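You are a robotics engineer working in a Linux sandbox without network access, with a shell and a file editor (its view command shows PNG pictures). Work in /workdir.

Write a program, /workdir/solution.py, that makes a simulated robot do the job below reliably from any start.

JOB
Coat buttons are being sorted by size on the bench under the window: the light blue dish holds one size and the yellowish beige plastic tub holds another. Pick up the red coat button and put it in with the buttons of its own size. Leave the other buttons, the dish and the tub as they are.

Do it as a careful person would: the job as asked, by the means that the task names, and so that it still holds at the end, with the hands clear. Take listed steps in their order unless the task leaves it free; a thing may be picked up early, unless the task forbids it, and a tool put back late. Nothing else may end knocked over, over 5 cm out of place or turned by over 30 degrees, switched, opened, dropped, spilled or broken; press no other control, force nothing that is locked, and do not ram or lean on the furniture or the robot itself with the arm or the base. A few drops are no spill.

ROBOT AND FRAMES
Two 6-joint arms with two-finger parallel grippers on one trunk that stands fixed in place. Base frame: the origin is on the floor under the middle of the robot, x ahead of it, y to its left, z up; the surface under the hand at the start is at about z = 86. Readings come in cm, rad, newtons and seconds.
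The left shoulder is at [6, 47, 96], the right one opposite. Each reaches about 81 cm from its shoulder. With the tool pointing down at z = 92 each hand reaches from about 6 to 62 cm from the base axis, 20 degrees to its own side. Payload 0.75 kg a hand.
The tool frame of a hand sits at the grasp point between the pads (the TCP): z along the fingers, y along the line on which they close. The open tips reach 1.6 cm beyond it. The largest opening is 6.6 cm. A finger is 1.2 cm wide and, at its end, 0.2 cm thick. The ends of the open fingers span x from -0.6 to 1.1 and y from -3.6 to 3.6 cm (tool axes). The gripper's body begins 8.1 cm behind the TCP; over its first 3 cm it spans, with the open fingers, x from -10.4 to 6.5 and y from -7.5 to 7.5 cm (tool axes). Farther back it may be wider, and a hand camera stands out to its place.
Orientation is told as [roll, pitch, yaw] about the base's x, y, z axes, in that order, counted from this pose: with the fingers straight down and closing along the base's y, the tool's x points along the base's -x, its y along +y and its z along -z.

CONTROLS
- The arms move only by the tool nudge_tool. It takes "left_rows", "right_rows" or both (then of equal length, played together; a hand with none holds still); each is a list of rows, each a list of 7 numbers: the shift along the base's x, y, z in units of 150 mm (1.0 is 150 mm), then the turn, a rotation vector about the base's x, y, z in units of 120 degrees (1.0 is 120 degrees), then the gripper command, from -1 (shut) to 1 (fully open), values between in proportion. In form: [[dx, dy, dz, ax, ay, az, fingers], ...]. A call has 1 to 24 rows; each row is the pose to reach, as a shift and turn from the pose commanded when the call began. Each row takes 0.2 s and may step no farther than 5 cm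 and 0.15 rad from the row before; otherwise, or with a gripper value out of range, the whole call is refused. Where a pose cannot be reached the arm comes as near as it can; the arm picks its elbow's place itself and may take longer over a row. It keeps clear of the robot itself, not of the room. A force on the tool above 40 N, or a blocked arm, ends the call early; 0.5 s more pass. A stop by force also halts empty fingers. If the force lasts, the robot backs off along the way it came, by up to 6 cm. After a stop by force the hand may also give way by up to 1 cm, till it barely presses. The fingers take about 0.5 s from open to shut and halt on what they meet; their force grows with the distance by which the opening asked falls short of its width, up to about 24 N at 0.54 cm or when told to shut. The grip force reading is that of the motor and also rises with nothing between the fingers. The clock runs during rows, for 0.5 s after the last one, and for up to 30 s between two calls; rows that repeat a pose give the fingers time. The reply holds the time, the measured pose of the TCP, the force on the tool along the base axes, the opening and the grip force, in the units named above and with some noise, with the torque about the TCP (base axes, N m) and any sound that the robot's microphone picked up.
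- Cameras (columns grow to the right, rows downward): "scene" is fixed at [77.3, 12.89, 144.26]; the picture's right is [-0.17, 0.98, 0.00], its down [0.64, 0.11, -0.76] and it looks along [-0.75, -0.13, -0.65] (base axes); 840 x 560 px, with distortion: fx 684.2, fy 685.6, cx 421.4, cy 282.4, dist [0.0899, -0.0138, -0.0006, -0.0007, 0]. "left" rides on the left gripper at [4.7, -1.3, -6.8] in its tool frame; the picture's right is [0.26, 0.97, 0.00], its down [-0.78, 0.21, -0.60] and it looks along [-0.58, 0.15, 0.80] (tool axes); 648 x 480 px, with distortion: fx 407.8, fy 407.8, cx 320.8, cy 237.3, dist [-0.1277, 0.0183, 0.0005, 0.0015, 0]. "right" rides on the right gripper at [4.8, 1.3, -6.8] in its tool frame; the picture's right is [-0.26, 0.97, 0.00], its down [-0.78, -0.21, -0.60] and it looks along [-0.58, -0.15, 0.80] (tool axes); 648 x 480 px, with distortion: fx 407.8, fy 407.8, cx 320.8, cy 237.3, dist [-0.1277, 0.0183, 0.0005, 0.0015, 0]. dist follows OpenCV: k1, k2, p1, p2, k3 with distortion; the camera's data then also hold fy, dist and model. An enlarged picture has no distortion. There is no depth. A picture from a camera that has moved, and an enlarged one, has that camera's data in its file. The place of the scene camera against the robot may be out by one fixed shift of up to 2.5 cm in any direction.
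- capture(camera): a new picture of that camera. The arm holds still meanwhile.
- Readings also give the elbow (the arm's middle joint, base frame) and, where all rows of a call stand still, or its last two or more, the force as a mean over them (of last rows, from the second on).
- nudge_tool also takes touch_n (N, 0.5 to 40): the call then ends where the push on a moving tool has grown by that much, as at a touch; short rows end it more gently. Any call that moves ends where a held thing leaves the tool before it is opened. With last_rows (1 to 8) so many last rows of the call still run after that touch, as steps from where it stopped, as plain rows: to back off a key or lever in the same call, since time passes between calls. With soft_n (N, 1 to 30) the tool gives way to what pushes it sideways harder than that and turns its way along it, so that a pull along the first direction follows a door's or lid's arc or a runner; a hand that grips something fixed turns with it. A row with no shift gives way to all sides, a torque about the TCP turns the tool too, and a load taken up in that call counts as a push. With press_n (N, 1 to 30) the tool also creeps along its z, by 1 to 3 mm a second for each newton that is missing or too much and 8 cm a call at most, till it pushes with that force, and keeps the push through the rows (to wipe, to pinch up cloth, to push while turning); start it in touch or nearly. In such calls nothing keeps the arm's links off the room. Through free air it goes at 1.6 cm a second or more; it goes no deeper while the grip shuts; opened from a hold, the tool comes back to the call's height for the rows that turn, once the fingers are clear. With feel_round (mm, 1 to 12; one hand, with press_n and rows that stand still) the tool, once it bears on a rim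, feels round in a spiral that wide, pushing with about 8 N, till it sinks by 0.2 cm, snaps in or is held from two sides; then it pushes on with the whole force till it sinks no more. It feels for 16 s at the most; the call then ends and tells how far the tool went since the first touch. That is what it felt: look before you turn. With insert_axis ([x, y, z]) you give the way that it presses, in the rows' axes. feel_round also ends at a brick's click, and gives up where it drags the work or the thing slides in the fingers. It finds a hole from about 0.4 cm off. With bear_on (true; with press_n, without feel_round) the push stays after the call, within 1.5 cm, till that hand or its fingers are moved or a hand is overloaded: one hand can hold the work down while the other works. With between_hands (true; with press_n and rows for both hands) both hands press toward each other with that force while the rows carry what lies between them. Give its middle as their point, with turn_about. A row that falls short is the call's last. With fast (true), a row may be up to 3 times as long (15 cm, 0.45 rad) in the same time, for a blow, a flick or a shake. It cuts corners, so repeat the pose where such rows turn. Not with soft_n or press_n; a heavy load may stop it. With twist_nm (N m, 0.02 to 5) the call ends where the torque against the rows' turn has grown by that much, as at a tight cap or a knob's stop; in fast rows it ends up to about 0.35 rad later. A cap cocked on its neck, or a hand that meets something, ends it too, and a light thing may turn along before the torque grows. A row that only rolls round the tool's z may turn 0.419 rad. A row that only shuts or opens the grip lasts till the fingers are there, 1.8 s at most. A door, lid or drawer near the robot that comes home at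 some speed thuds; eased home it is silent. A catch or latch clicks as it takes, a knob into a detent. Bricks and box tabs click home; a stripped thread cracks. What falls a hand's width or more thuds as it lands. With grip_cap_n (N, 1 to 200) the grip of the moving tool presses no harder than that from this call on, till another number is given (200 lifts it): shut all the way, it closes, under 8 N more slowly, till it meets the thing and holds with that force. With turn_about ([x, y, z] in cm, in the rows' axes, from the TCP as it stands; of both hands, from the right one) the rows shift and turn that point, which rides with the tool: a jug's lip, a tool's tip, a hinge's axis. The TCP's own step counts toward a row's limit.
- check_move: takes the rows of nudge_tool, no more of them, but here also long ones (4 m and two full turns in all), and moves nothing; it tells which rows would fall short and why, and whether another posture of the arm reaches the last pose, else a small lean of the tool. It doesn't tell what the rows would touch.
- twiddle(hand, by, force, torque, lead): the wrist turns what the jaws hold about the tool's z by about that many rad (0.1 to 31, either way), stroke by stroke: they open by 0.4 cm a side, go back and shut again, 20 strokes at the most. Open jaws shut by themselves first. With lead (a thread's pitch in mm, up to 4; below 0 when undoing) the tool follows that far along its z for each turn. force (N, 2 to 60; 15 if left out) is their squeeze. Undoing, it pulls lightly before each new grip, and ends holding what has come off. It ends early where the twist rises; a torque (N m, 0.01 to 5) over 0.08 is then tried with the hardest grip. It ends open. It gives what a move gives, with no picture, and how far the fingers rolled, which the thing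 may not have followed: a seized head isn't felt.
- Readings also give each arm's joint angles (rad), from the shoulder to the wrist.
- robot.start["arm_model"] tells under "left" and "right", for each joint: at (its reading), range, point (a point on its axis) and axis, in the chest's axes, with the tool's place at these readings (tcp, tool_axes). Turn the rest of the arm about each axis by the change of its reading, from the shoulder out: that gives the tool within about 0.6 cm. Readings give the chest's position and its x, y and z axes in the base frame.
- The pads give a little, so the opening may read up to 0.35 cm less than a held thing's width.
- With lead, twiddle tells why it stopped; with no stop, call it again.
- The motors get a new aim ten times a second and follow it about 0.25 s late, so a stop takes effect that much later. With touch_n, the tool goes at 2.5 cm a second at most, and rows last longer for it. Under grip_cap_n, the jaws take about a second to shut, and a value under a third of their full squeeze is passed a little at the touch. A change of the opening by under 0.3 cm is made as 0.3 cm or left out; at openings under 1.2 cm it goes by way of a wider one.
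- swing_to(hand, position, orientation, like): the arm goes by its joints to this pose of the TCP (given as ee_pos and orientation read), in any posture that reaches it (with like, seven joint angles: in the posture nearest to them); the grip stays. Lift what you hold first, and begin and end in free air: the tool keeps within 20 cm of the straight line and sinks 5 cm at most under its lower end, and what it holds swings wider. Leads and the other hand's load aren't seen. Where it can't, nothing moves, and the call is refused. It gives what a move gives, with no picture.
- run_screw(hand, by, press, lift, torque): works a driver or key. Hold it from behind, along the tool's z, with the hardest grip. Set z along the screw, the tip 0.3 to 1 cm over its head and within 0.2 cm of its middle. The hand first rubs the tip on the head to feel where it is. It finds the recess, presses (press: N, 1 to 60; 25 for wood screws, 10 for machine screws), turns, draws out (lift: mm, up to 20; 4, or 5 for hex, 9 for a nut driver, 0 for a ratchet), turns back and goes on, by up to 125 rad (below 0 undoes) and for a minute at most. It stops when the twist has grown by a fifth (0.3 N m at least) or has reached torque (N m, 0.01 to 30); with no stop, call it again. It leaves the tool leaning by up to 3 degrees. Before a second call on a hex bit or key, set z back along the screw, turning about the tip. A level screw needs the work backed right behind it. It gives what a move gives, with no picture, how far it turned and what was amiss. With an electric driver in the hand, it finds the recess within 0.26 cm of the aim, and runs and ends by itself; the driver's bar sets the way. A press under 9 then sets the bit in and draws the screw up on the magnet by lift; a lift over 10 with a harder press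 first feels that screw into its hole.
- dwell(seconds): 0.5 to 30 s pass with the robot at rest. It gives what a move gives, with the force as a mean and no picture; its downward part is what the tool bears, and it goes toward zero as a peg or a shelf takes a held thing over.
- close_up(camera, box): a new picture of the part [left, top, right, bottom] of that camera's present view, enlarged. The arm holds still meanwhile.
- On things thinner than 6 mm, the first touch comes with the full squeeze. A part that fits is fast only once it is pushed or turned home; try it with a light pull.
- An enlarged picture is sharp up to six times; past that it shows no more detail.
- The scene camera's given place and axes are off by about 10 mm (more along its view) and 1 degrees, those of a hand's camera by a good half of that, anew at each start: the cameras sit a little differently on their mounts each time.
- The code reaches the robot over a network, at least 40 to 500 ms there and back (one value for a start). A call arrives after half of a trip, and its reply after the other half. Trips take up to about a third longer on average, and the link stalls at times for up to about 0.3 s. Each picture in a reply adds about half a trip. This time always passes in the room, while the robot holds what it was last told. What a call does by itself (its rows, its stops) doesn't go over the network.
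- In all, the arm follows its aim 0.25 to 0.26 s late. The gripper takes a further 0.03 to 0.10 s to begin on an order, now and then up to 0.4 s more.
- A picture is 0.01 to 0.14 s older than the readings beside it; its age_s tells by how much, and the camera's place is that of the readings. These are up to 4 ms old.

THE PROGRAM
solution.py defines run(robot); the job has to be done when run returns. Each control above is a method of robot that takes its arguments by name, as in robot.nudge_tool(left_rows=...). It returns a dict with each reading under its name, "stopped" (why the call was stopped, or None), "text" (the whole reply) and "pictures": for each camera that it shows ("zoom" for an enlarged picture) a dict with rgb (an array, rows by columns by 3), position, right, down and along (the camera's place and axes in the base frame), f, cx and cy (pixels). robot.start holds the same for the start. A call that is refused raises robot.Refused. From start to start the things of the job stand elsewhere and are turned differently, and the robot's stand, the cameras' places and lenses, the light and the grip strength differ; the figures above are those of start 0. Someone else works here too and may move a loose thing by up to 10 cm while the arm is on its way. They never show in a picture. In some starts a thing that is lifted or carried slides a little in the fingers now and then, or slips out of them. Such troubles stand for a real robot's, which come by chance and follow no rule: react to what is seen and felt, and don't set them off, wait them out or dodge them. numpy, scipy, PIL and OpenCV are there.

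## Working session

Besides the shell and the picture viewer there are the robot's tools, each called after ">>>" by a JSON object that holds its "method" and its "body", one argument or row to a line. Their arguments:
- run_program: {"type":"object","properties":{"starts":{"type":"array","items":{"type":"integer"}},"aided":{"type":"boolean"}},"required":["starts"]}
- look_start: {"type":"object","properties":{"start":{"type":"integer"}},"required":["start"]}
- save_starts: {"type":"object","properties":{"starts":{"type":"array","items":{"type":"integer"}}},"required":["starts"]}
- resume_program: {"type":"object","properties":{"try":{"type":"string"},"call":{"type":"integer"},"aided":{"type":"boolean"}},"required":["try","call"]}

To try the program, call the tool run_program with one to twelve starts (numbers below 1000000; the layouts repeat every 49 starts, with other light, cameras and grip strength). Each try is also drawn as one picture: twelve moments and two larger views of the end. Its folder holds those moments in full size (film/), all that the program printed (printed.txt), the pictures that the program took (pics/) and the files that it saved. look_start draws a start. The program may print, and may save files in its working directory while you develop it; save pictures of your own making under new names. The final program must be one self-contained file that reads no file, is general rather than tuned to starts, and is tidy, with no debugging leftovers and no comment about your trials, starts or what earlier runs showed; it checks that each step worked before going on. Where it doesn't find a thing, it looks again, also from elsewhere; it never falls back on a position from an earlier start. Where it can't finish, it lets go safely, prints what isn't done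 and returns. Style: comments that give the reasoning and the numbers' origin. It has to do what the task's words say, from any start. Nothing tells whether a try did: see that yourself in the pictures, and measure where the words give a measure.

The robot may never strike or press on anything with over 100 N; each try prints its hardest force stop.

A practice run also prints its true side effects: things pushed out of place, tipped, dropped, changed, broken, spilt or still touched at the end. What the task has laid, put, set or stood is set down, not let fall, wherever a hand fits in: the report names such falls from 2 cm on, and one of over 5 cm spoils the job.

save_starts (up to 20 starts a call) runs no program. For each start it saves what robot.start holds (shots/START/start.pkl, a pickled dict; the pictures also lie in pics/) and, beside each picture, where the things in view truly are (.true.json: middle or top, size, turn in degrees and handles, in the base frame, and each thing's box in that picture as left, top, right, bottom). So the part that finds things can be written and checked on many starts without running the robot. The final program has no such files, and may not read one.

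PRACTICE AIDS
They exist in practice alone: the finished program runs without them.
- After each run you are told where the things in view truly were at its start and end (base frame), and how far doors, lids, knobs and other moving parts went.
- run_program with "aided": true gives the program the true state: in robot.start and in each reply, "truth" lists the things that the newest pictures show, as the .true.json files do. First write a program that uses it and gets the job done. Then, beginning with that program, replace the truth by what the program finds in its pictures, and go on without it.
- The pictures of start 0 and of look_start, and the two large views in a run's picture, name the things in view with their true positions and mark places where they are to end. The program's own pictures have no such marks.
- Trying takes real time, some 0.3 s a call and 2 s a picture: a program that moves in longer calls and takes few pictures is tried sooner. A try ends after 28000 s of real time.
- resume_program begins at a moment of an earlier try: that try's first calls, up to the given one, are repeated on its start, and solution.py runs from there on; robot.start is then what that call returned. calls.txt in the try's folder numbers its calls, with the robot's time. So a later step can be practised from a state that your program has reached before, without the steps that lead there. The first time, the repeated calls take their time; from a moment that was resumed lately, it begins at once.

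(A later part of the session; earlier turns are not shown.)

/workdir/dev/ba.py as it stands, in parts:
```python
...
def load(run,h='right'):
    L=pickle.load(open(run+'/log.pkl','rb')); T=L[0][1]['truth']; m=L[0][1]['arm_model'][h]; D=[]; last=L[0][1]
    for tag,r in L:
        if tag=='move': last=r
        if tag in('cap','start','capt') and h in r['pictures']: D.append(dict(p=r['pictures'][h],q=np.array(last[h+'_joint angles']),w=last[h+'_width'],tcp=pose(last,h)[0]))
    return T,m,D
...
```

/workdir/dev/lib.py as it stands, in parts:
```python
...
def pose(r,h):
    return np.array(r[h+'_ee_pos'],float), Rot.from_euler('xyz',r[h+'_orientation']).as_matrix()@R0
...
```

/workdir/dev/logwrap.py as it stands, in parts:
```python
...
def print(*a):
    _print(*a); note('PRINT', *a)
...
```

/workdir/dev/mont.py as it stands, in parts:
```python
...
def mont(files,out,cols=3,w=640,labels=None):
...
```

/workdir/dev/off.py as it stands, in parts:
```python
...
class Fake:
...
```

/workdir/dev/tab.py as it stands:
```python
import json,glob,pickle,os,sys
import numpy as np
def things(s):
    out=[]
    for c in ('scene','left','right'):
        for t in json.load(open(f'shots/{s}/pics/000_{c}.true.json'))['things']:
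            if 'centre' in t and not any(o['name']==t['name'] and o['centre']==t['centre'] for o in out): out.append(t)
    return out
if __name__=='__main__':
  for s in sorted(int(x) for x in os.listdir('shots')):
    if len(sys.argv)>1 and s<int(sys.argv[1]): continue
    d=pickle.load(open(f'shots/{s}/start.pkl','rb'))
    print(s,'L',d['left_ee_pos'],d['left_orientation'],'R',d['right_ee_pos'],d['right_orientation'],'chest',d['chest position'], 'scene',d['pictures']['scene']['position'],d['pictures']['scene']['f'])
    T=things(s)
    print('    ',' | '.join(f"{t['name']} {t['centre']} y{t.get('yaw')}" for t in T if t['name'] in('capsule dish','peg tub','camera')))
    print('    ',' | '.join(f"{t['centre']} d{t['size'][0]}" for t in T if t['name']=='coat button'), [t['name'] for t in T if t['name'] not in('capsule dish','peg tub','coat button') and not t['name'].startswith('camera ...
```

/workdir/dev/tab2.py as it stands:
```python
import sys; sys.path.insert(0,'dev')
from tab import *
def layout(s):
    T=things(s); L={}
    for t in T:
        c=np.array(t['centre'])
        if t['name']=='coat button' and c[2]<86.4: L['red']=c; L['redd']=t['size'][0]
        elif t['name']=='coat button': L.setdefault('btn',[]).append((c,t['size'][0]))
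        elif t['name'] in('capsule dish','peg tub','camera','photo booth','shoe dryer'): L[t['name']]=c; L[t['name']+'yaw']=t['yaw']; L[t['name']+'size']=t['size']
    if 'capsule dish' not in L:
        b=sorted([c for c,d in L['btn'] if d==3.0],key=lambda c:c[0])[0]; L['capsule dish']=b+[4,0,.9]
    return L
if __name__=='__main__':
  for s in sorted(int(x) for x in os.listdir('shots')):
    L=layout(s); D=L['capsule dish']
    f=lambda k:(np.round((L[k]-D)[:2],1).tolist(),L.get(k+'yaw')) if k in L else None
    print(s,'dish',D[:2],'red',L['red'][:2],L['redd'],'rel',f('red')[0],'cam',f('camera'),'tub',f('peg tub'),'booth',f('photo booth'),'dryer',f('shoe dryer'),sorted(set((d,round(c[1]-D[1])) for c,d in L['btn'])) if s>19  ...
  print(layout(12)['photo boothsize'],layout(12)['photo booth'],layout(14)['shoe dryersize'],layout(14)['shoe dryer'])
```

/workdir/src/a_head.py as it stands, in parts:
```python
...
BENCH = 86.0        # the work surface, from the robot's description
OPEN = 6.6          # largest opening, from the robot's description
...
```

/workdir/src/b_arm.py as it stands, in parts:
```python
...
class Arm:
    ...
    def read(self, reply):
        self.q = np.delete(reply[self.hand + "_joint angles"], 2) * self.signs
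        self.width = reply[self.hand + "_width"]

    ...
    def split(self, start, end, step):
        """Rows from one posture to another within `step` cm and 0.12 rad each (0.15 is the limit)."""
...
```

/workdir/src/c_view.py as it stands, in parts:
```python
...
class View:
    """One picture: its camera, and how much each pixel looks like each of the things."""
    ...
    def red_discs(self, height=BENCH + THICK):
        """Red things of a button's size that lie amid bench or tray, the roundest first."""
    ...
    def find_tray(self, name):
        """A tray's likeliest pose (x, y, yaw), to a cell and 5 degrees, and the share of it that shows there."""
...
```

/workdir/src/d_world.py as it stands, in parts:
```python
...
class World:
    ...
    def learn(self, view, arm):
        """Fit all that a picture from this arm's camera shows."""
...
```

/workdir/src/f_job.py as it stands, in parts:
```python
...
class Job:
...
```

```bash
cd /workdir; cat dev/off.py dev/mont.py | head -80; ls runs/028_start222 runs/028_start222/pics | head -60; grep -n "PRINT\|look\|anew" runs/028_start222/out.txt | head -70
```

```text
import pickle,numpy as np,sys,os,time,glob,re
sys.path.insert(0,'dev')
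from tab2 import layout
from mont import mont
np.set_printoptions(suppress=True,linewidth=200,precision=2)
exec(''.join(open(f).read() for f in sorted(glob.glob('src/[a-z]_*.py'))))
class Fake:
    def __init__(s,start): s.start=start
def draw(W,v,arm,rgb):
    im=rgb[...,::-1].copy(); im[v.hidden]=im[v.hidden]*.7+[60,0,0]
    for n in ['fingers']+[k for k in('dish','tub','red') if k in W.known]:
        pose,parts=W.scene(arm,n,W.state)
        for p in parts:
            m,_=v.outline(p,pose)
            for x,y in v.project(m@p,pose)[::2]:
                if abs(x)+abs(y)<5000: cv2.circle(im,(int(x+.5),int(y+.5)),1,(0,200,0) if n in v.fitted else (0,0,255),-1)
    return im
def plan_img(W,T):
    im=np.zeros(PLAN.shape[:2]+(3,),np.uint8)+60; im[W.bare>0]=(120,170,210); im[W.bare<0]=(20,20,20); im[~W.on_bench()]//=2; im[W.tall()]=(0,0,255)
    im=cv2.resize(im,None,fx=2,fy=2,interpolation=cv2.INTER_NEAREST)
    P=lambda x,y:(int((y+65)*4),int((x-10)*4)); D=T['capsule dish']
    for a,b in(((-7.5,-5.5),(7.5,5.5)),((-10,-30),(10,-18)),((-1,16),(11,24)),((-16,27),(24,67))): cv2.rectangle(im,P(*(D[:2]+a)),P(*(D[:2]+b)),(255,255,255),1)
    cv2.circle(im,P(*T['red'][:2]),6,(255,0,255),-1)
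    return im[::-1,::-1].copy()

def traced(W):
    f=W.fit; W.log=[]
    def fit(v,a,n,*k):
        W.report=None; ok=f(v,a,n,*k); W.log.append(f"{n[:3]}{'+' if ok else '-'}"+('%d/%.2f/%.0f'%W.report[1:] if W.report else '')); return ok
    W.fit=fit
import sys,cv2,numpy as np
def mont(files,out,cols=3,w=640,labels=None):
    ims=[]
    for i,f in enumerate(files):
        im=cv2.imread(f) if isinstance(f,str) else f
        im=cv2.resize(im,(w,int(round(im.shape[0]*w/im.shape[1]))),interpolation=cv2.INTER_AREA if w<im.shape[1] else cv2.INTER_CUBIC)
        cv2.putText(im,labels[i] if labels else str(f)[-40:],(5,18),0,0.5,(0,255,0),1)
        ims.append(im)
    h=max(i.shape[0] for i in ims)
    ims=[np.pad(i,((0,h-i.shape[0]),(0,0),(0,0))) for i in ims]
    while len(ims)%cols: ims.append(np.zeros_like(ims[0]))
    cv2.imwrite(out,np.vstack([np.hstack(ims[i:i+cols]) for i in range(0,len(ims),cols)]))
if __name__=='__main__':
    mont(sys.argv[4:],sys.argv[1],int(sys.argv[2]),int(sys.argv[3]))
runs/028_start222:
calls.txt
film
film.png
log.pkl
out.txt
pics
printed.txt
solution.py

runs/028_start222/pics:
000_left.json
000_left.png
000_right.json
000_right.png
000_scene.json
000_scene.png
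008_right.json
008_right.png
012_right.json
012_right.png
015_right.json
015_right.png
018_right.json
018_right.png
021_right.json
021_right.png
024_right.json
024_right.png
026_right.json
026_right.png
028_right.json
028_right.png
031_right.json
031_right.png
033_right.json
033_right.png
035_right.json
035_right.png
038_right.json
038_right.png
040_right.json
040_right.png
042_right.json
042_right.png
046_right.json
046_right.png
051_right.json
051_right.png
053_right.json
053_right.png
055_right.json
055_right.png
066_left.json
066_left.png
069_left.json
069_left.png
073_left.json
073_left.png
076_left.json
2:      anew dish [42.5 -5.5  0. ] 0.6306775
3:      anew tub [ 41.5 -15.5   0. ] 0.3508164
4:      anew red None 0
6:look ['dish', 'fingers'] [ 50.12 -14.2  110.75   0.38   0.52] [0. 0.] [0.]
8:      anew tub [36.5   7.5   0.09] 0.39574313
9:      anew red [32.99  4.76] 0.99
11:look ['dish', 'fingers', 'red'] [ 34.94  -0.84 109.98   0.46   0.52] [32.98  4.8 ] [2.84]
13:      anew tub [35.5  9.   0. ] 0.39560384
15:look ['dish', 'fingers', 'red'] [ 24.33   3.05 110.93   0.13   0.75] [32.45  4.8 ] [2.84]
17:      anew tub [40.5 25.   0. ] 0.57144046
19:look ['dish', 'fingers', 'red'] [ 23.94   4.73 110.7    0.15   0.77] [32.44  4.7 ] [2.84]
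21:      anew tub [53.    6.   -1.22] 0.46854028
23:look ['dish', 'fingers', 'red'] [ 33.93  10.72 110.31   0.74   0.76] [32.35  4.67] [2.84]
25:      anew tub [39.   12.5  -1.57] 0.38223127
27:look ['dish', 'fingers', 'red'] [ 48.15  -0.17 109.87   0.45   0.76] [32.41  4.54] [2.84]
29:      anew tub [50.5  10.   -1.05] 0.3518476
31:look ['dish', 'fingers', 'red'] [ 35.51   4.86 110.83   0.66   0.76] [32.36  4.5 ] [2.84]
33:      anew tub [54. 14.  0.] 0.29391
35:look ['dish', 'fingers', 'red'] [ 40.27   3.93 111.43   0.48   0.78] [32.32  4.5 ] [2.84]
37:      anew tub [35.  8.  0.] 0.44706547
39:look ['dish', 'fingers', 'red'] [ 44.27   1.23 110.53   0.49   0.76] [32.32  4.51] [2.84]
41:      anew tub [36.5  8.   0. ] 0.3920035
43:look ['dish', 'fingers', 'red'] [ 34.17   3.3  111.23   0.59   0.63] [32.29  4.47] [2.84]
45:      anew tub [36.5  8.   0. ] 0.5080282
47:look ['dish', 'fingers', 'red'] [ 34.21   2.67 110.87   0.57   0.65] [32.29  4.47] [2.84]
49:      anew tub [35.5  8.5  0. ] 0.6080878
51:look ['dish', 'fingers', 'red'] [ 34.95   3.39 111.31   0.56   0.64] [32.27  4.46] [2.84]
53:      anew tub [36.5 24.5  0. ] 0.6273102
55:look ['dish', 'fingers', 'red', 'tub'] [ 34.46   3.77 111.02   0.58   0.63] [32.26  4.43] [2.84]
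57:      anew tub [52.5   5.5  -1.22] 0.3492722
59:look ['dish', 'fingers', 'red'] [ 31.32   8.94 111.55   0.42   0.77] [32.24  4.42] [2.85]
61:      anew tub [35.5  8.5  0. ] 0.4936903
62:      anew red None 0
64:look ['dish', 'fingers'] [ 29.04  10.54 110.67   0.57   0.77] [32.23  4.42] [2.85]
66:      anew tub [35.5  7.5  0. ] 0.4910198
68:look ['dish', 'fingers', 'red'] [ 26.1    6.39 111.31   0.36   0.77] [32.33  4.45] [2.84]
70:      anew tub [35.5  8.   0. ] 0.38977405
72:look ['dish', 'fingers', 'red'] [ 28.06   6.29 111.17   0.36   0.71] [32.37  4.46] [2.84]
74:      anew tub [35.5  8.5  0. ] 0.2675247
76:look ['dish', 'red'] [ 23.85  -6.41 110.51   0.51   0.76] [32.32  4.47] [2.84]
77:PRINT The red button is 2.9 cm across; 2.9 cm in the dish
85:      anew dish [43.  -7.5  0. ] 0.71442556
86:      anew tub [ 42. -30.   0.] 0.3073519
87:      anew red [32.63  4.13] 1.01
89:look ['dish', 'fingers', 'red'] [ 34.28   5.44 109.94  -0.49   0.7 ] [32.65  4.12] [2.85]
91:      anew tub [ 42.  -28.5   0. ] 0.12658677
92:      anew red [33.04  4.16] 0.98
94:look ['dish', 'red'] [ 33.31   7.91 111.61  -0.6    0.57] [33.05  4.13] [2.85]
103:      anew tub [ 24.   -22.    -0.09] 3.1175177e-16
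105:look ['dish', 'fingers', 'red'] [29.84  5.76 97.04 -0.32  0.57] [32.94  4.03] [2.85]
107:      anew tub [ 29.5  -24.    -0.87] 1.7860557e-16
109:look ['dish', 'fingers', 'red'] [31.68  4.16 90.8  -0.31  0.58] [33.    3.93] [2.85]
111:      anew dish [40.   -8.5  -1.57] 0.027170436
112:      anew tub [ 31.   -19.5   -0.87] 1.2471672e-16
114:look ['fingers', 'red'] [32.6   4.11 87.45 -0.31  0.58] [33.05  3.88] [2.85]
120:      anew dish [43.5  -4.5   0.35] 0.00608828
121:      anew tub [ 30.5  -19.    -1.31] 1.0161316e-16
123:look ['fingers', 'red'] [32.95  3.97 86.23 -0.31  0.59] [33.1   3.83] [2.85]
128:      anew tub [ 38.5  -32.    -1.13] 1.3415743e-16
130:look ['dish', 'fingers'] [39.71 -6.01 90.05 -0.4   0.34] [33.14  3.74] [2.85]
138:      anew tub [ 42. -28.   0.] 0.4862449
139:      anew red [40.93 -6.09] 0.99
141:look ['dish', 'fingers', 'red', 'tub'] [ 34.05   1.87 111.31  -0.4    0.77] [40.88 -6.02] [2.85]
142:PRINT The red button lies in the dish.
```

```bash
cd /workdir; P=runs/028_start222/pics; python3 dev/mont.py dev/m1.png 3 560 $P/000_scene.png $P/000_right.png $P/000_left.png $P/008_right.png $P/012_right.png $P/066_left.png
```

```text
(no output)
```

View /workdir/dev/m1.png

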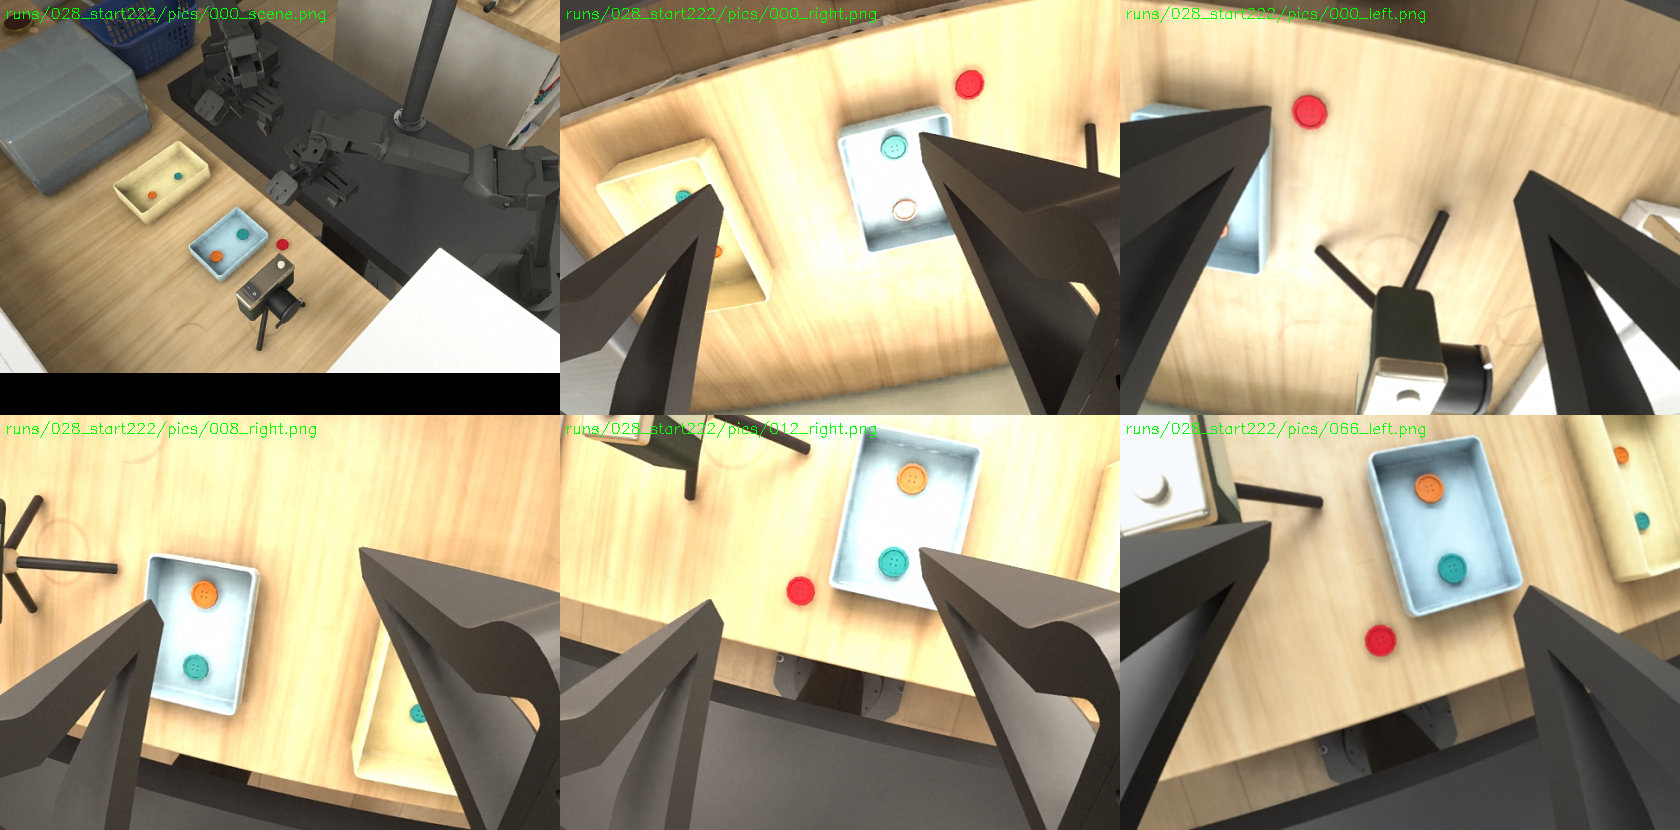

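```bash
cd /workdir; ls shots | tr '\n' ' '; cat dev/tab2.py | head -30; cat > dev/t28.py <<'E'
exec(open('dev/off.py').read())
from multiprocessing import Pool
def note(*a): pass
def one(f):
    cv2.setNumThreads(0)
    if f.endswith('start.pkl'): S=pickle.load(open(f,'rb')); n=int(f.split('/')[1])
    else: S=pickle.load(open(f,'rb'))[0][2]; n=int(f.split('start')[1].split('/')[0])
    T=layout(n%49); p=S['pictures']['scene']; t=time.process_time(); v=View(p)
    d,ds=v.find_tray('dish'); u,us=v.find_tray('tub'); r=v.red_discs(); t=time.process_time()-t
    e=lambda a,k: a[:2]-T[k][:2] if k in T else np.full(2,np.nan)
    return n,ds,us,e(d,'capsule dish'),e(u,'peg tub'),np.degrees(d[2]),np.degrees(u[2]),(r[0][0]-T['red'][:2]) if r and 'red' in T else None,t
F=sorted(glob.glob('shots/*/start.pkl'),key=lambda f:int(f.split('/')[1]))
seen=set(int(f.split('/')[1]) for f in F)
for f in sorted(glob.glob('runs/0[12]*/log.pkl')):
    n=int(f.split('start')[1].split('/')[0])
    if n not in seen: seen.add(n); F.append(f)
with Pool(2) as P: R=P.map(one,F)
for n,ds,us,ed,eu,yd,yu,er,t in R: print(n,'%.2f %.2f'%(ds,us),ed,eu,'rel',eu-ed,'%.0f %.0f'%(yd,yu),er,'%.1f'%t)
E
python3 dev/t28.py
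```

```text
0 1 10 109 11 113 12 13 14 15 16 17 18 19 196 197 198 199 2 20 200 201 202 203 204 205 206 207 208 209 21 210 211 212 213 214 215 216 217 218 219 22 220 221 222 223 224 225 226 227 228 229 23 230 231 232 24 249 25 256 259 26 260 261 263 264 27 272 274 276 28 281 29 3 30 305 308 309 31 312 32 321 323 325 33 34 35 358 36 4 5 6 60 64 7 8 9 import sys; sys.path.insert(0,'dev')
from tab import *
def layout(s):
    T=things(s); L={}
    for t in T:
        c=np.array(t['centre'])
        if t['name']=='coat button' and c[2]<86.4: L['red']=c; L['redd']=t['size'][0]
        elif t['name']=='coat button': L.setdefault('btn',[]).append((c,t['size'][0]))
        elif t['name'] in('capsule dish','peg tub','camera','photo booth','shoe dryer'): L[t['name']]=c; L[t['name']+'yaw']=t['yaw']; L[t['name']+'size']=t['size']
    if 'capsule dish' not in L:
        b=sorted([c for c,d in L['btn'] if d==3.0],key=lambda c:c[0])[0]; L['capsule dish']=b+[4,0,.9]
    return L
if __name__=='__main__':
  for s in sorted(int(x) for x in os.listdir('shots')):
    L=layout(s); D=L['capsule dish']
    f=lambda k:(np.round((L[k]-D)[:2],1).tolist(),L.get(k+'yaw')) if k in L else None
    print(s,'dish',D[:2],'red',L['red'][:2],L['redd'],'rel',f('red')[0],'cam',f('camera'),'tub',f('peg tub'),'booth',f('photo booth'),'dryer',f('shoe dryer'),sorted(set((d,round(c[1]-D[1])) for c,d in L['btn'])) if s>19 else '')
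  print(layout(12)['photo boothsize'],layout(12)['photo booth'],layout(14)['shoe dryersize'],layout(14)['shoe dryer'])
0 0.81 0.00 [-0.8 -0.5] [-3.3 81.5] rel [-2.5 82. ] 0 -55 [-1.15 -0.01] 0.5
1 0.35 0.00 [-0.5  1.5] [-11.   -9.5] rel [-10.5 -11. ] 0 75 [-0.37  0.87] 0.4
2 0.29 0.40 [ 2.1 -2. ] [ 52.6 -21.5] rel [ 50.5 -19.5] 0 -90 [ 0.62 -0.94] 0.4
3 0.77 0.01 [-1.  -0.9] [-4.  -5.4] rel [-3.  -4.5] 0 -90 [-0.99 -1.03] 0.4
4 0.56 0.56 [ 0.4 -2.5] [ 0.9 -3. ] rel [ 0.5 -0.5] 0 0 [ 0.52 -1.92] 0.4
5 0.84 0.79 [-0.1  0. ] [-0.1 -1. ] rel [ 0. -1.] 0 0 [0.21 0.21] 0.4
6 0.67 0.01 [-1.  1.] [-1.  -3.5] rel [ 0.  -4.5] 0 -90 [-1.43  0.95] 0.4
7 0.73 0.01 [1. 1.] [-2. -3.] rel [-3. -4.] 0 -90 [1.25 1.26] 0.4
8 0.73 0.03 [-0.2  0.5] [-2.7 -3.5] rel [-2.5 -4. ] 0 -90 [-0.27  0.21] 0.4
9 0.81 0.63 [ 1.  -0.1] [ 1.  -0.6] rel [ 0.  -0.5] 0 0 [0.77 0.08] 0.4
10 0.58 0.00 [-0.1  1. ] [nan nan] rel [nan nan] 0 -90 [-0.07  0.32] 0.5
11 0.61 0.00 [-0.6  1.5] [nan nan] rel [nan nan] 0 -80 [-0.16  1.48] 0.4
12 0.77 0.15 [-2.5  1.6] [-2.   0.6] rel [ 0.5 -1. ] 0 0 [-3.22  2.12] 0.4
13 0.16 0.00 [1. 0.] [-15.  -7.] rel [-16.  -7.] 0 -80 [0.74 0.11] 0.4
14 0.38 0.00 [-2.5  1.7] [10.5  1.7] rel [13.  0.] 0 -80 [-2.6   1.45] 0.5
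15 0.35 0.00 [-0.3  1. ] [nan nan] rel [nan nan] 0 -70 [-0.17  0.02] 0.5
16 0.81 0.00 [1.4 1. ] [nan nan] rel [nan nan] 0 -70 [1.23 0.82] 0.4
17 0.81 0.00 [-0.2 -2. ] [-13.2  69.5] rel [-13.   71.5] 0 55 [-0.07 -1.4 ] 0.4
18 0.73 0.83 [-0.5 -1.7] [-0.5 -2.7] rel [ 0. -1.] 0 0 [-0.81 -1.72] 0.5
19 0.70 0.82 [-0.4 -2.5] [ 1.1 -4. ] rel [ 1.5 -1.5] 0 0 [-0.49 -2.25] 0.5
20 0.75 0.01 [-1.1  1. ] [-0.1 -4. ] rel [ 1. -5.] 0 -90 [-1.46  1.12] 0.5
21 0.22 0.00 [ 0.  -1.2] [20.5 -8.2] rel [20.5 -7. ] 0 -40 [-0.1  -2.02] 0.4
22 0.65 0.00 [-0.5  0. ] [-2.5 72.5] rel [-2.  72.5] 0 75 [0.01 0.41] 0.4
23 0.63 0.00 [0.7 2. ] [nan nan] rel [nan nan] 0 70 [0.57 1.1 ] 0.4
24 0.42 0.77 [-2.  -3.5] [-2.5 -5. ] rel [-0.5 -1.5] 0 0 [-1.69 -1.9 ] 0.4
25 0.36 0.26 [ 2.7 -4.5] [ 3.7 -4.5] rel [1. 0.] 0 0 [ 1.47 -1.5 ] 0.5
26 0.21 0.00 [-0.7  1. ] [ 3.3 -3.5] rel [ 4.  -4.5] 0 -90 None 0.4
27 0.62 0.00 [-1.8  1. ] [nan nan] rel [nan nan] 0 -70 [-1.76  0.96] 0.4
28 0.50 0.00 [0.5 3.1] [-28.5 -16.9] rel [-29. -20.] 0 -70 [0.47 3.05] 0.4
29 0.42 0.00 [-0.8 -2. ] [nan nan] rel [nan nan] 0 0 [-0.85 -2.52] 0.4
30 0.74 0.00 [1. 0.] [ 3. -4.] rel [ 2. -4.] 0 -90 [ 1.17 -0.5 ] 0.4
31 0.68 0.00 [0.3 1. ] [-35.2 -22. ] rel [-35.5 -23. ] 0 45 [0.24 0.6 ] 0.4
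32 0.83 0.14 [-2.  -0.4] [-5.  -5.4] rel [-3. -5.] 0 -90 None 0.4
33 0.24 0.00 [1.  2.5] [-13.   -9.5] rel [-14. -12.] 0 55 [1.01 2.18] 0.5
34 0.82 0.72 [-0.5 -1.6] [-0.5 -1.6] rel [ 0. -0.] 0 0 [-0.68 -1.22] 0.5
35 0.71 0.66 [-0.2 -0.5] [-0.7 -0.5] rel [-0.5  0. ] 0 0 [-0.28  0.15] 0.4
36 0.39 0.04 [ 7.  47.5] [11. -3.] rel [  4.  -50.5] -55 -90 [1.79 0.96] 0.4
60 0.68 0.15 [-0.1  1.5] [nan nan] rel [nan nan] 0 0 [-0.79  1.71] 0.4
64 0.35 0.00 [-0.3  1. ] [nan nan] rel [nan nan] 0 -70 [-0.17  0.02] 0.5
109 0.44 0.79 [ 2.4 -0.5] [nan nan] rel [nan nan] 0 0 [1.51 0.34] 0.5
113 0.60 0.00 [0.2 0. ] [nan nan] rel [nan nan] 0 -80 [ 0.24 -0.12] 0.4
196 0.85 0.00 [ 0.2 -0.5] [-5.8 82. ] rel [-6.  82.5] 0 -65 [ 0.16 -0.37] 0.4
197 0.83 0.00 [-2.  0.] [13.5 64. ] rel [15.5 64. ] 0 -85 [-2.08  0.72] 0.4
198 0.00 0.66 [-0.9 44.5] [ 1.6 -2.5] rel [  2.5 -47. ] 70 0 [ 1.24 -1.05] 0.4
199 0.82 0.77 [0.  0.1] [-0.5 -0.9] rel [-0.5 -1. ] 0 0 [-0.32  1.56] 0.4
200 0.28 0.28 [ -7.6 -58.5] [ 1.9 -2. ] rel [ 9.5 56.5] 0 0 [ 1.2  -1.61] 0.5
201 0.74 0.00 [-0.1 -0.5] [-0.1 77.5] rel [ 0. 78.] 0 -80 [-0.82 -0.65] 0.4
202 0.04 0.12 [1.5 2. ] [1.5 2.5] rel [0.  0.5] 0 0 [1.88 2.57] 0.4
203 0.75 0.00 [1.  1.5] [7.5 6. ] rel [6.5 4.5] 0 0 [1.27 1.37] 0.5
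204 0.68 0.00 [-2.7  0. ] [-2.7 61.5] rel [ 0.  61.5] 0 -20 [-2.85  0.2 ] 0.5
205 0.79 0.66 [-0.5 -1.6] [-0.5 -2.6] rel [ 0. -1.] 0 0 [-0.31 -1.2 ] 0.4
206 0.72 0.00 [-0.1 -0.5] [nan nan] rel [nan nan] 0 70 [-0.13 -0.59] 0.4
207 0.00 0.30 [ -0.6 -22. ] [nan nan] rel [nan nan] -25 -90 [-0.2  -0.91] 0.5
208 0.50 0.49 [ 1.  -1.4] [40.   4.1] rel [39.   5.5] 0 -90 [-0.34 -0.26] 0.5
209 0.84 0.83 [-0.5 -0.5] [-1. -1.] rel [-0.5 -0.5] 0 0 [-0.93  0.2 ] 0.5
210 0.64 0.00 [2.5 0.2] [-28.  -15.3] rel [-30.5 -15.5] 0 -80 None 0.5
211 0.76 0.78 [ 0.2 -1. ] [nan nan] rel [nan nan] 0 0 [ 0.3  -0.44] 0.5
212 0.54 0.00 [1.4 0.5] [nan nan] rel [nan nan] 0 -65 [1.02 0.14] 0.4
213 0.21 0.76 [-2.7 -2.5] [-1.7 -4. ] rel [ 1.  -1.5] 0 0 [-2.57 -1.45] 0.4
214 0.74 0.00 [-1.5 -1.2] [-8.  78.3] rel [-6.5 79.5] 0 -85 [-1.57 -0.51] 0.4
215 0.59 0.35 [-1.4  1.5] [22.6 54.5] rel [24. 53.] 0 -90 [-1.96  0.82] 0.4
216 0.74 0.12 [0.4 0. ] [0.4 0. ] rel [0. 0.] 0 0 None 0.4
217 0.68 0.05 [-0.5  1.8] [-3.  -3.2] rel [-2.5 -5. ] 0 -90 [-0.56  1.31] 0.4
218 0.79 0.00 [1.  0.5] [-23. -29.] rel [-24.  -29.5] 0 55 [1.15 0.27] 0.4
219 0.72 0.77 [0.7 0. ] [nan nan] rel [nan nan] 0 0 [0.79 0.34] 0.4
220 0.72 0.00 [-0.5  2.5] [-0.5  1.5] rel [ 0. -1.] 0 0 [-0.37  2.04] 0.4
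221 0.80 0.55 [-1.8 -1.5] [-2.3 -2. ] rel [-0.5 -0.5] 0 0 [-1.32 -1.32] 0.4
222 0.81 0.79 [-1.7  0.5] [-1.7  0.5] rel [0. 0.] 0 0 [-1.47  0.85] 0.4
223 0.77 0.82 [0.2 1. ] [nan nan] rel [nan nan] 0 0 [0.41 1.67] 0.4
224 0.83 0.07 [0.  0.6] [-0.5  0.1] rel [-0.5 -0.5] 0 0 [-0.17  0.63] 0.4
225 0.67 0.00 [0.2 1. ] [nan nan] rel [nan nan] 0 75 [0.31 0.88] 0.4
226 0.59 0.00 [-0.5  0. ] [-5.  64.5] rel [-4.5 64.5] 0 -80 [-0.3   0.45] 0.4
227 0.66 0.00 [-3.2  2. ] [-10.7  -8. ] rel [ -7.5 -10. ] 0 55 [-3.78  1.95] 0.4
228 0.82 0.00 [-1.5  1.6] [  7.5 -10.4] rel [  9. -12.] 0 -65 None 0.4
229 0.67 0.00 [-1.5  0. ] [-6. 65.] rel [-4.5 65. ] 0 70 [-1.54  1.18] 0.4
230 0.48 0.01 [-1.   1.4] [-3.  -3.6] rel [-2. -5.] 0 -90 [-1.07  0.8 ] 0.4
231 0.79 0.04 [-1.7  0. ] [12.3 -0.5] rel [14.  -0.5] 0 0 [-1.31  0.06] 0.4
232 0.81 0.00 [-2.   0.5] [ 4.5 85. ] rel [ 6.5 84.5] 0 -10 [-2.32  0.42] 0.5
249 0.35 0.06 [5.9 2.5] [ 6.4 -3.5] rel [ 0.5 -6. ] 0 -90 [3.94 1.68] 0.4
256 0.71 0.00 [-0.6  2.5] [nan nan] rel [nan nan] 0 -35 [-0.34  2.9 ] 0.4
259 0.82 0.03 [-3.   2.7] [-5.5 -2.8] rel [-2.5 -5.5] 0 -90 [-4.14  3.09] 0.4
260 0.54 0.00 [0.7 0. ] [nan nan] rel [nan nan] 0 -55 [ 0.18 -0.86] 0.4
261 0.68 0.00 [-0.6 -1. ] [nan nan] rel [nan nan] 0 -80 [-0.75 -1.55] 0.4
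263 0.80 0.00 [ 0.5 -0.2] [16.5 98.3] rel [16.  98.5] 0 85 [ 0.63 -0.65] 0.4
264 0.81 0.82 [-1.4 -0.5] [-0.9 -1. ] rel [ 0.5 -0.5] 0 0 [-1.68 -0.29] 0.4
272 0.60 0.00 [-1.3  1. ] [nan nan] rel [nan nan] 0 -45 [-1.61  1.06] 0.4
274 0.50 0.07 [-2.3 -2. ] [nan nan] rel [nan nan] 0 -70 [-2.36 -2.58] 0.4
276 0.30 0.32 [-0.7 -0.5] [30.3 50. ] rel [31.  50.5] 0 -90 [-1.17 -1.44] 0.4
281 0.29 0.00 [-0.5  1.5] [14.  0.] rel [14.5 -1.5] 0 0 [-0.84  0.67] 0.5
305 0.57 0.00 [1.4 2.5] [nan nan] rel [nan nan] 0 -80 [0.96 2.73] 0.4
308 0.84 0.63 [-2.  -0.3] [-2.  -1.3] rel [ 0. -1.] 0 0 [-2.69  0.03] 0.5
309 0.59 0.00 [0.2 2.5] [nan nan] rel [nan nan] 0 -45 [0.56 2.21] 0.4
312 0.05 0.08 [-40.   39.3] [ 0.  -4.7] rel [ 40. -44.] -90 0 [-1.54 -2.09] 0.4
321 0.67 0.03 [2.2 1. ] [nan nan] rel [nan nan] 0 -90 [2.53 0.74] 0.5
323 0.41 0.00 [-0.3  1. ] [nan nan] rel [nan nan] 0 -85 [-0.37  0.48] 0.5
325 0.00 0.00 [-40.2 -14. ] [-15.2  -7.5] rel [25.   6.5] -90 -80 [0.77 3.12] 0.4
358 0.51 0.01 [-0.8 -1. ] [nan nan] rel [nan nan] 0 60 [-0.71 -1.85] 0.5
53 0.78 0.75 [ 0.4 -1.5] [ 0.4 -2.5] rel [ 0. -1.] 0 0 [ 0.27 -0.74] 0.5
102 0.71 0.71 [ 0.9 -2.5] [ 1.9 -4. ] rel [ 1.  -1.5] 0 0 [ 1.   -1.57] 0.5
68 0.70 0.77 [ 1.6 -1. ] [ 2.1 -1. ] rel [0.5 0. ] 0 0 [ 1.32 -0.52] 0.4
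76 0.57 0.00 [-0.3  3.5] [nan nan] rel [nan nan] 0 -10 [-0.21  3.95] 0.4
49 0.73 0.13 [0.7 0. ] [ 1.2 -1. ] rel [ 0.5 -1. ] 0 0 [0.5 0.1] 0.4
50 0.83 0.00 [-2.   0.5] [ -9. -28.] rel [ -7.  -28.5] 0 -45 [-1.93  0.93] 0.5
52 0.35 0.00 [0.  2.1] [10.  -1.4] rel [10.  -3.5] 0 -30 [-0.46  1.85] 0.5
67 0.83 0.78 [0.  0.8] [0.5 0.3] rel [ 0.5 -0.5] 0 0 [0.24 0.76] 0.5
70 0.41 0.00 [0.5 1.3] [-4.5 -4.2] rel [-5.  -5.5] 0 85 [0.36 0.86] 0.5
116 0.77 0.80 [-3.  -2.2] [-3.  -3.7] rel [ 0.  -1.5] 0 0 [-3.5  -1.82] 0.4
183 0.69 0.04 [0.  3.5] [-3.5 -2. ] rel [-3.5 -5.5] 0 -90 [-0.49  3.8 ] 0.4
152 0.27 0.25 [-1.1  0. ] [55.4 74.5] rel [56.5 74.5] 0 20 [-1.49 -0.26] 0.4
153 0.81 0.00 [-1.5 -1.5] [-3. 84.] rel [-1.5 85.5] 0 10 [-1.9  -1.33] 0.4
154 0.07 0.87 [ 0. -6.] [-0.5 -4. ] rel [-0.5  2. ] 0 0 [-0.32 -1.95] 0.4
155 0.38 0.00 [ 0.8 -1. ] [ 1.8 -3. ] rel [ 1. -2.] 0 -10 [ 0.95 -1.07] 0.4
156 0.08 0.23 [0.  0.4] [ 1.  -0.6] rel [ 1. -1.] 0 0 None 0.4
157 0.66 0.00 [-0.1  0.5] [nan nan] rel [nan nan] 0 85 [ 0.01 -0.02] 0.4
158 0.48 0.04 [2.9 0.5] [nan nan] rel [nan nan] 0 0 [2.31 0.56] 0.4
159 0.83 0.70 [-0.5  1.6] [-0.5  1.6] rel [0. 0.] 0 0 [-0.91  1.65] 0.4
160 0.56 0.00 [2.  2.5] [ 3.5 -1. ] rel [ 1.5 -3.5] 0 30 [2.42 2.28] 0.5
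161 0.00 0.52 [-18.   55.2] [-0.5  1.2] rel [ 17.5 -54. ] 60 0 [-1.47  0.81] 0.4
162 0.74 0.00 [ 0.7 -0.5] [nan nan] rel [nan nan] 0 5 [ 0.16 -0.35] 0.4
163 0.76 0.00 [-1.6  2.5] [nan nan] rel [nan nan] 0 -80 [-1.81  2.11] 0.4
```

```bash
cd /workdir; cat dev/t24.py; cat > dev/t29.py <<'E'
exec(open('dev/off.py').read())
def note(*a): pass
ims=[];lab=[]
for a in sys.argv[1:]:
    f,level=a.split(':'); level=int(level)
    import json
    rgb=cv2.imread(f)[...,::-1]; g=np.percentile(rgb[:150,200:500,1],50)
    if level: rgb=np.clip(rgb*(level/g),0,255).astype(np.uint8)
    p=json.load(open(f.replace('.png','.json'))); p['rgb']=rgb
    v=View(p); m=np.zeros_like(rgb); m[rgb[...,0]>251]=(90,0,0); m[rgb[...,1]>251]=(160,90,0); m[v.mask['tub']]=(0,255,0)
    ims+=[rgb[...,::-1].copy(),m,cv2.cvtColor(np.clip((rgb[...,2].astype(float)-100)*1.8,0,255).astype(np.uint8),cv2.COLOR_GRAY2BGR)]; lab+=[a[5:]+' g%d'%g,'','']
mont(ims,'dev/m1.png',3,480,lab)
E
for r in runs/0[12]*_start*; do python3 - $r <<'E'
import sys,glob,cv2,numpy as np
r=sys.argv[1]; F=[f for f in sorted(glob.glob(r+'/pics/*_right.png')) if '000_' not in f]
if F:
    g=np.percentile(cv2.imread(F[0])[:150,200:500,1],50)
    if g>212: print(r,g,[f[-13:-10] for f in F[:5]])
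E
done
```

```text
exec(open('dev/off.py').read())
def note(*a): pass
ims=[]
for a in sys.argv[1:]:
    r,i,level=a.split(':'); i=int(i); level=float(level)
    L=pickle.load(open(glob.glob('runs/*start'+r)[-1]+'/log.pkl','rb')); caps=[(kw['camera'],rep) for n,kw,rep in L if n=='capture']
    g=np.percentile(caps[0][1]['pictures'][caps[0][0]]['rgb'][:150,200:500,1],50)
    h,rep=caps[i]; p=dict(rep['pictures'][h]); p['rgb']=np.clip(p['rgb']*(level/g if level else 1.),0,255).astype(np.uint8); v=View(p)
    jet=lambda x:cv2.applyColorMap(np.clip(x,0,255).astype(np.uint8),cv2.COLORMAP_JET)
    m=np.dstack([v.mask['dish'],v.mask['tub'],v.mask['red']]).astype(np.uint8)*255; m[v.wood&(m.max(2)==0)]=110
    ims+=[p['rgb'][...,::-1].copy(),jet(v.score['dish']*100+64),jet(v.score['tub']*64+96),m]
mont(ims,'dev/m1.png',4,380,['']*len(ims))
runs/011_start64 216.0 ['009', '012', '015', '018', '086']
runs/012_start36 225.0 ['008', '010', '013', '015']
runs/019_start50 235.0 ['009', '011', '014', '016', '019']
runs/023_start152 231.0 ['008', '010', '013', '015', '018']
runs/023_start153 253.0 ['009', '012', '014', '017', '020']
runs/028_start213 231.0 ['008', '010', '013', '015', '018']
runs/028_start222 250.0 ['008', '012', '015', '018', '021']
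```

```bash
cd /workdir; python3 dev/t29.py runs/028_start222/pics/008_right.png:0 runs/023_start153/pics/014_right.png:0 runs/028_start216/pics/$(ls runs/028_start216/pics | grep 'right.png' | sed -n 4p):245 runs/023_start152/pics/013_right.png:0; for s in 023_start153 023_start152 028_start213 019_start50; do grep "^look\|PRINT" runs/$s/out.txt | head -6; done
```

```text
look ['fingers'] [ 49.23 -15.03 111.01   0.39   0.49] [0. 0.] [0.]
look ['fingers'] [ 58.59 -14.94 110.98   0.27   0.72] [0. 0.] [0.]
look ['dish', 'fingers', 'red'] [ 48.16  -8.72 110.82   0.49   0.61] [35.93  0.52] [2.77]
look ['dish', 'fingers', 'tub'] [ 56.18 -15.64 111.07   0.3    0.65] [35.67  0.5 ] [2.77]
look ['dish', 'fingers', 'tub'] [ 45.13 -29.63 111.09   0.17   0.5 ] [36.03  1.5 ] [2.78]
look ['dish', 'red'] [ 37.86  -1.35 111.41   0.73   0.52] [36.01  1.24] [2.81]
look ['fingers'] [ 49.45 -15.06 110.97   0.4    0.49] [0. 0.] [0.]
look ['dish', 'fingers'] [ 34.96 -13.34 111.49   0.64   0.47] [0. 0.] [0.]
look ['dish', 'fingers', 'tub'] [ 34.53 -37.55 111.24   0.11   0.53] [0. 0.] [0.]
look ['dish', 'fingers'] [ 48.47 -15.75 111.4    0.38   0.52] [0. 0.] [0.]
look ['dish', 'fingers'] [ 59.13 -15.06 111.15   0.26   0.72] [0. 0.] [0.]
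look ['dish', 'fingers'] [ 39.79  -3.08 109.76   0.75   0.77] [0. 0.] [2.84]
look ['fingers'] [ 50.05 -14.68 109.73   0.39   0.47] [0. 0.] [0.]
look ['fingers'] [ 58.95 -15.1  110.84   0.27   0.72] [0. 0.] [0.]
look ['dish', 'fingers'] [ 44.55  -5.47 110.38   0.58   0.57] [0. 0.] [2.79]
look ['dish', 'fingers', 'tub'] [ 47.17 -30.31 111.24   0.17   0.5 ] [0. 0.] [2.79]
look ['dish', 'fingers', 'red'] [ 38.9    0.85 111.59   0.72   0.59] [37.56  6.88] [2.82]
PRINT The red button is 2.9 cm across; 2.9 cm in the dish, 2.1 cm in the tub
look ['fingers', 'tub'] [ 49.25 -15.31 110.66   0.4    0.48] [0. 0.] [0.]
look ['fingers'] [ 58.83 -14.88 111.06   0.27   0.73] [0. 0.] [0.]
look ['dish', 'red'] [ 34.15  -2.49 110.03   0.6    0.59] [33.24 15.26] [2.69]
look ['dish', 'fingers', 'tub'] [ 42.76 -26.41 111.52   0.27   0.51] [32.68 16.59] [2.72]
look ['dish', 'red'] [ 30.75   7.94 111.38   0.89   0.69] [32.85 16.57] [2.75]
PRINT The red button is 2.9 cm across; 2.9 cm in the dish, 2.1 cm in the tub
```

View /workdir/dev/m1.png

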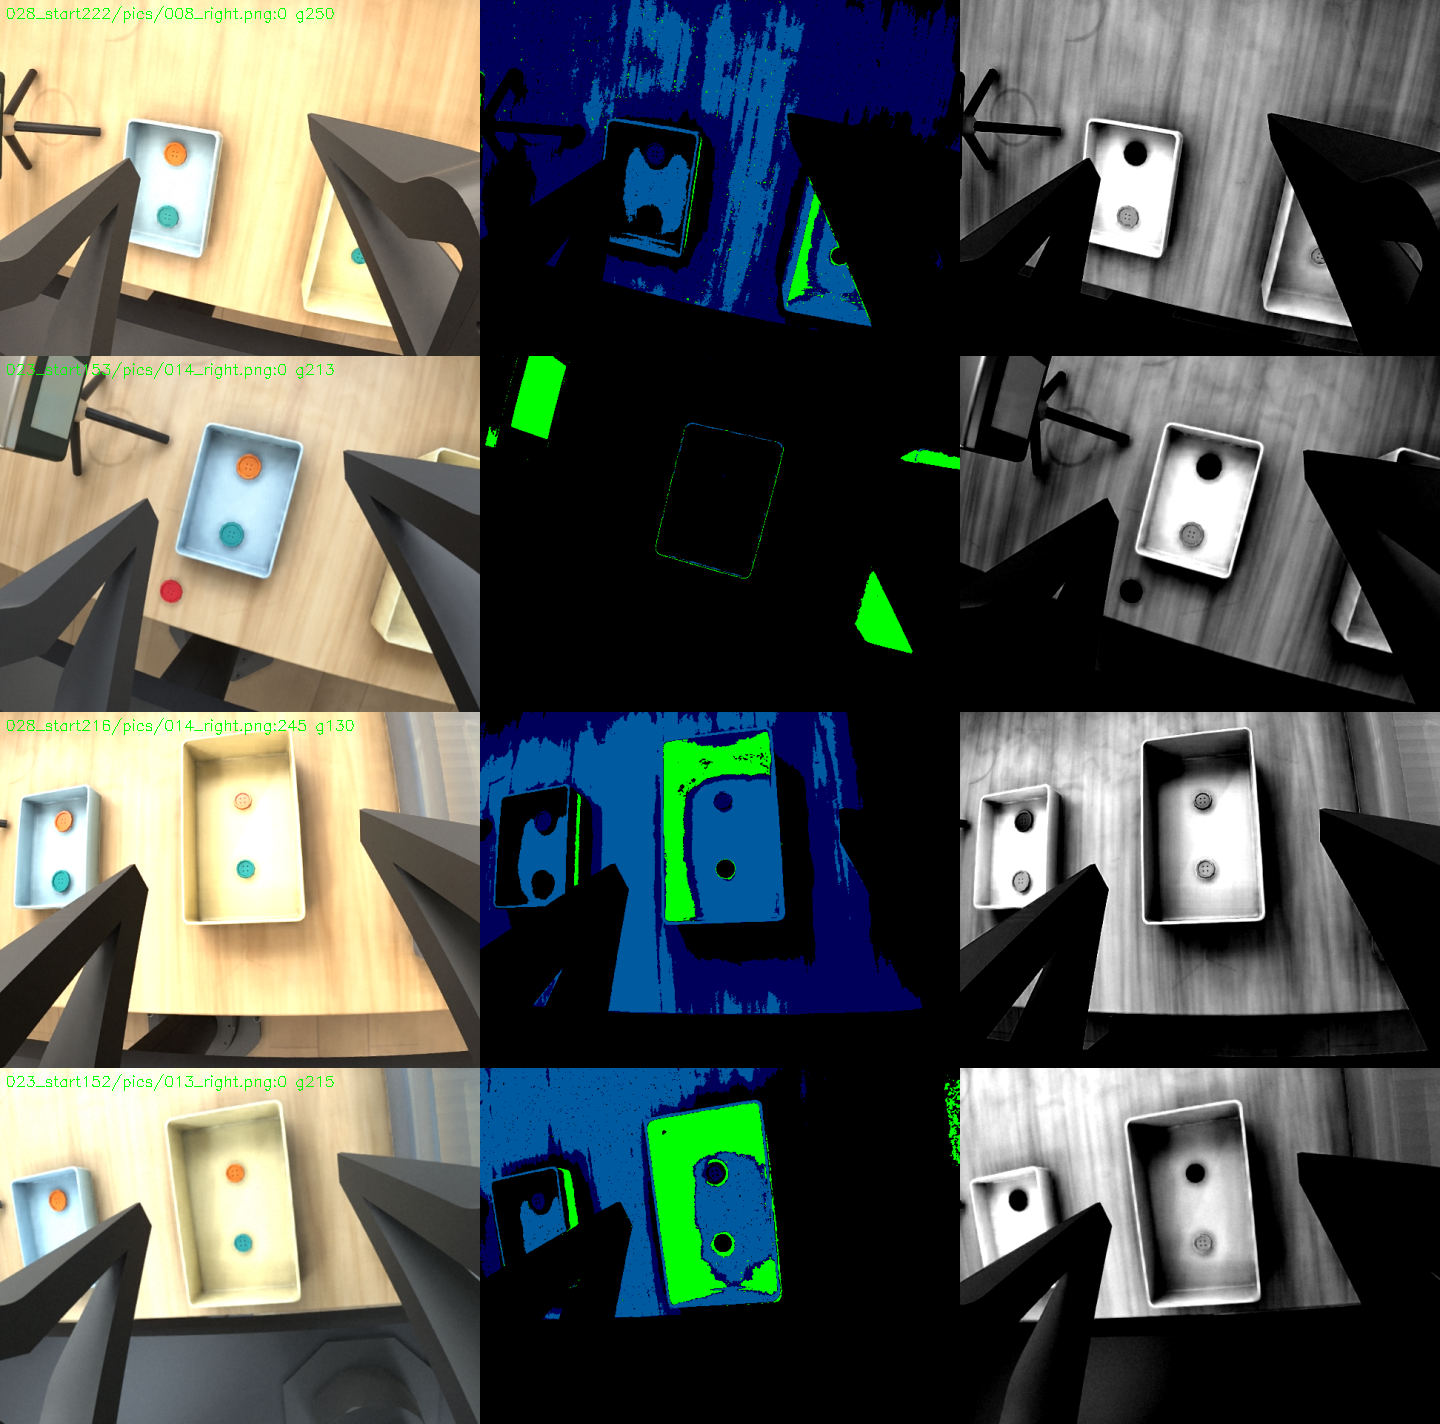

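```bash
cd /workdir; cat > dev/t30.py <<'E'
# cache travel-height views (picture, fitted pose, hidden) with the tub pose found in the plain replay
exec(open('dev/off.py').read())
from multiprocessing import Pool
def note(*a): pass
def one(r):
    cv2.setNumThreads(0)
    L=pickle.load(open(r+'/log.pkl','rb')); T=layout(int(r.split('start')[1])%49)
    J=Job(Fake(L[0][2])); W=J.world; out=[]; g=None
    for i,(name,kw,rep) in enumerate(L):
        if name=='nudge_tool':
            a=J.arms[list(kw)[0][:-5]]; a.read(rep); a.grip=(list(kw.values())[0][-1][6]+1)/2*OPEN
        if name=='capture':
            h=kw['camera']; p=dict(rep['pictures'][h]); v=View(p); W.learn(v,J.arms[h])
            if v.pose[0][2]<BENCH+25 or len(out)>=6: break
            g=g or np.percentile(p['rgb'][:150,200:500,1],50)
            tub=W['tub'][:2].copy() if 'tub' in v.fitted else (W['dish'][:2]+[0,-24] if 'dish' in v.fitted else T['capsule dish'][:2]+[0,-24])
            out.append(dict(run=r[5:],i=i,p=p,pose=v.pose,hidden=v.hidden,g=g,tub=tub,fitted=v.fitted))
    return out
runs=[r for r in sorted(glob.glob('runs/0[12]*_start*')) if r>'runs/017' and os.path.exists(r+'/log.pkl') and not r.startswith(('runs/020','runs/021','runs/027'))]
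with Pool(2) as P: R=sum(P.map(one,runs),[])
pickle.dump(R,open('/tmp/views.pkl','wb')); print(len(runs),len(R))
E
time python3 dev/t30.py
cat > dev/t31.py <<'E'
exec(open('dev/off.py').read())
R=pickle.load(open('/tmp/views.pkl','rb'))
S=[x for x in R if 'tub' in x['fitted']][::7][:12]
ims=[]
for x in S:
    v=View(x['p']); b=v.image[...,2]
    t=cv2.morphologyEx(b,cv2.MORPH_TOPHAT,np.ones((9,9)))/(b+20)
    ims.append(cv2.applyColorMap(np.clip(t*255/0.3,0,255).astype(np.uint8),cv2.COLORMAP_JET))
mont(ims,'dev/m1.png',4,430,[x['run'] for x in S])
E
python3 dev/t31.py
```

```text
41 212
real	1m7.318s
user	1m56.360s
sys	0m2.625s
```

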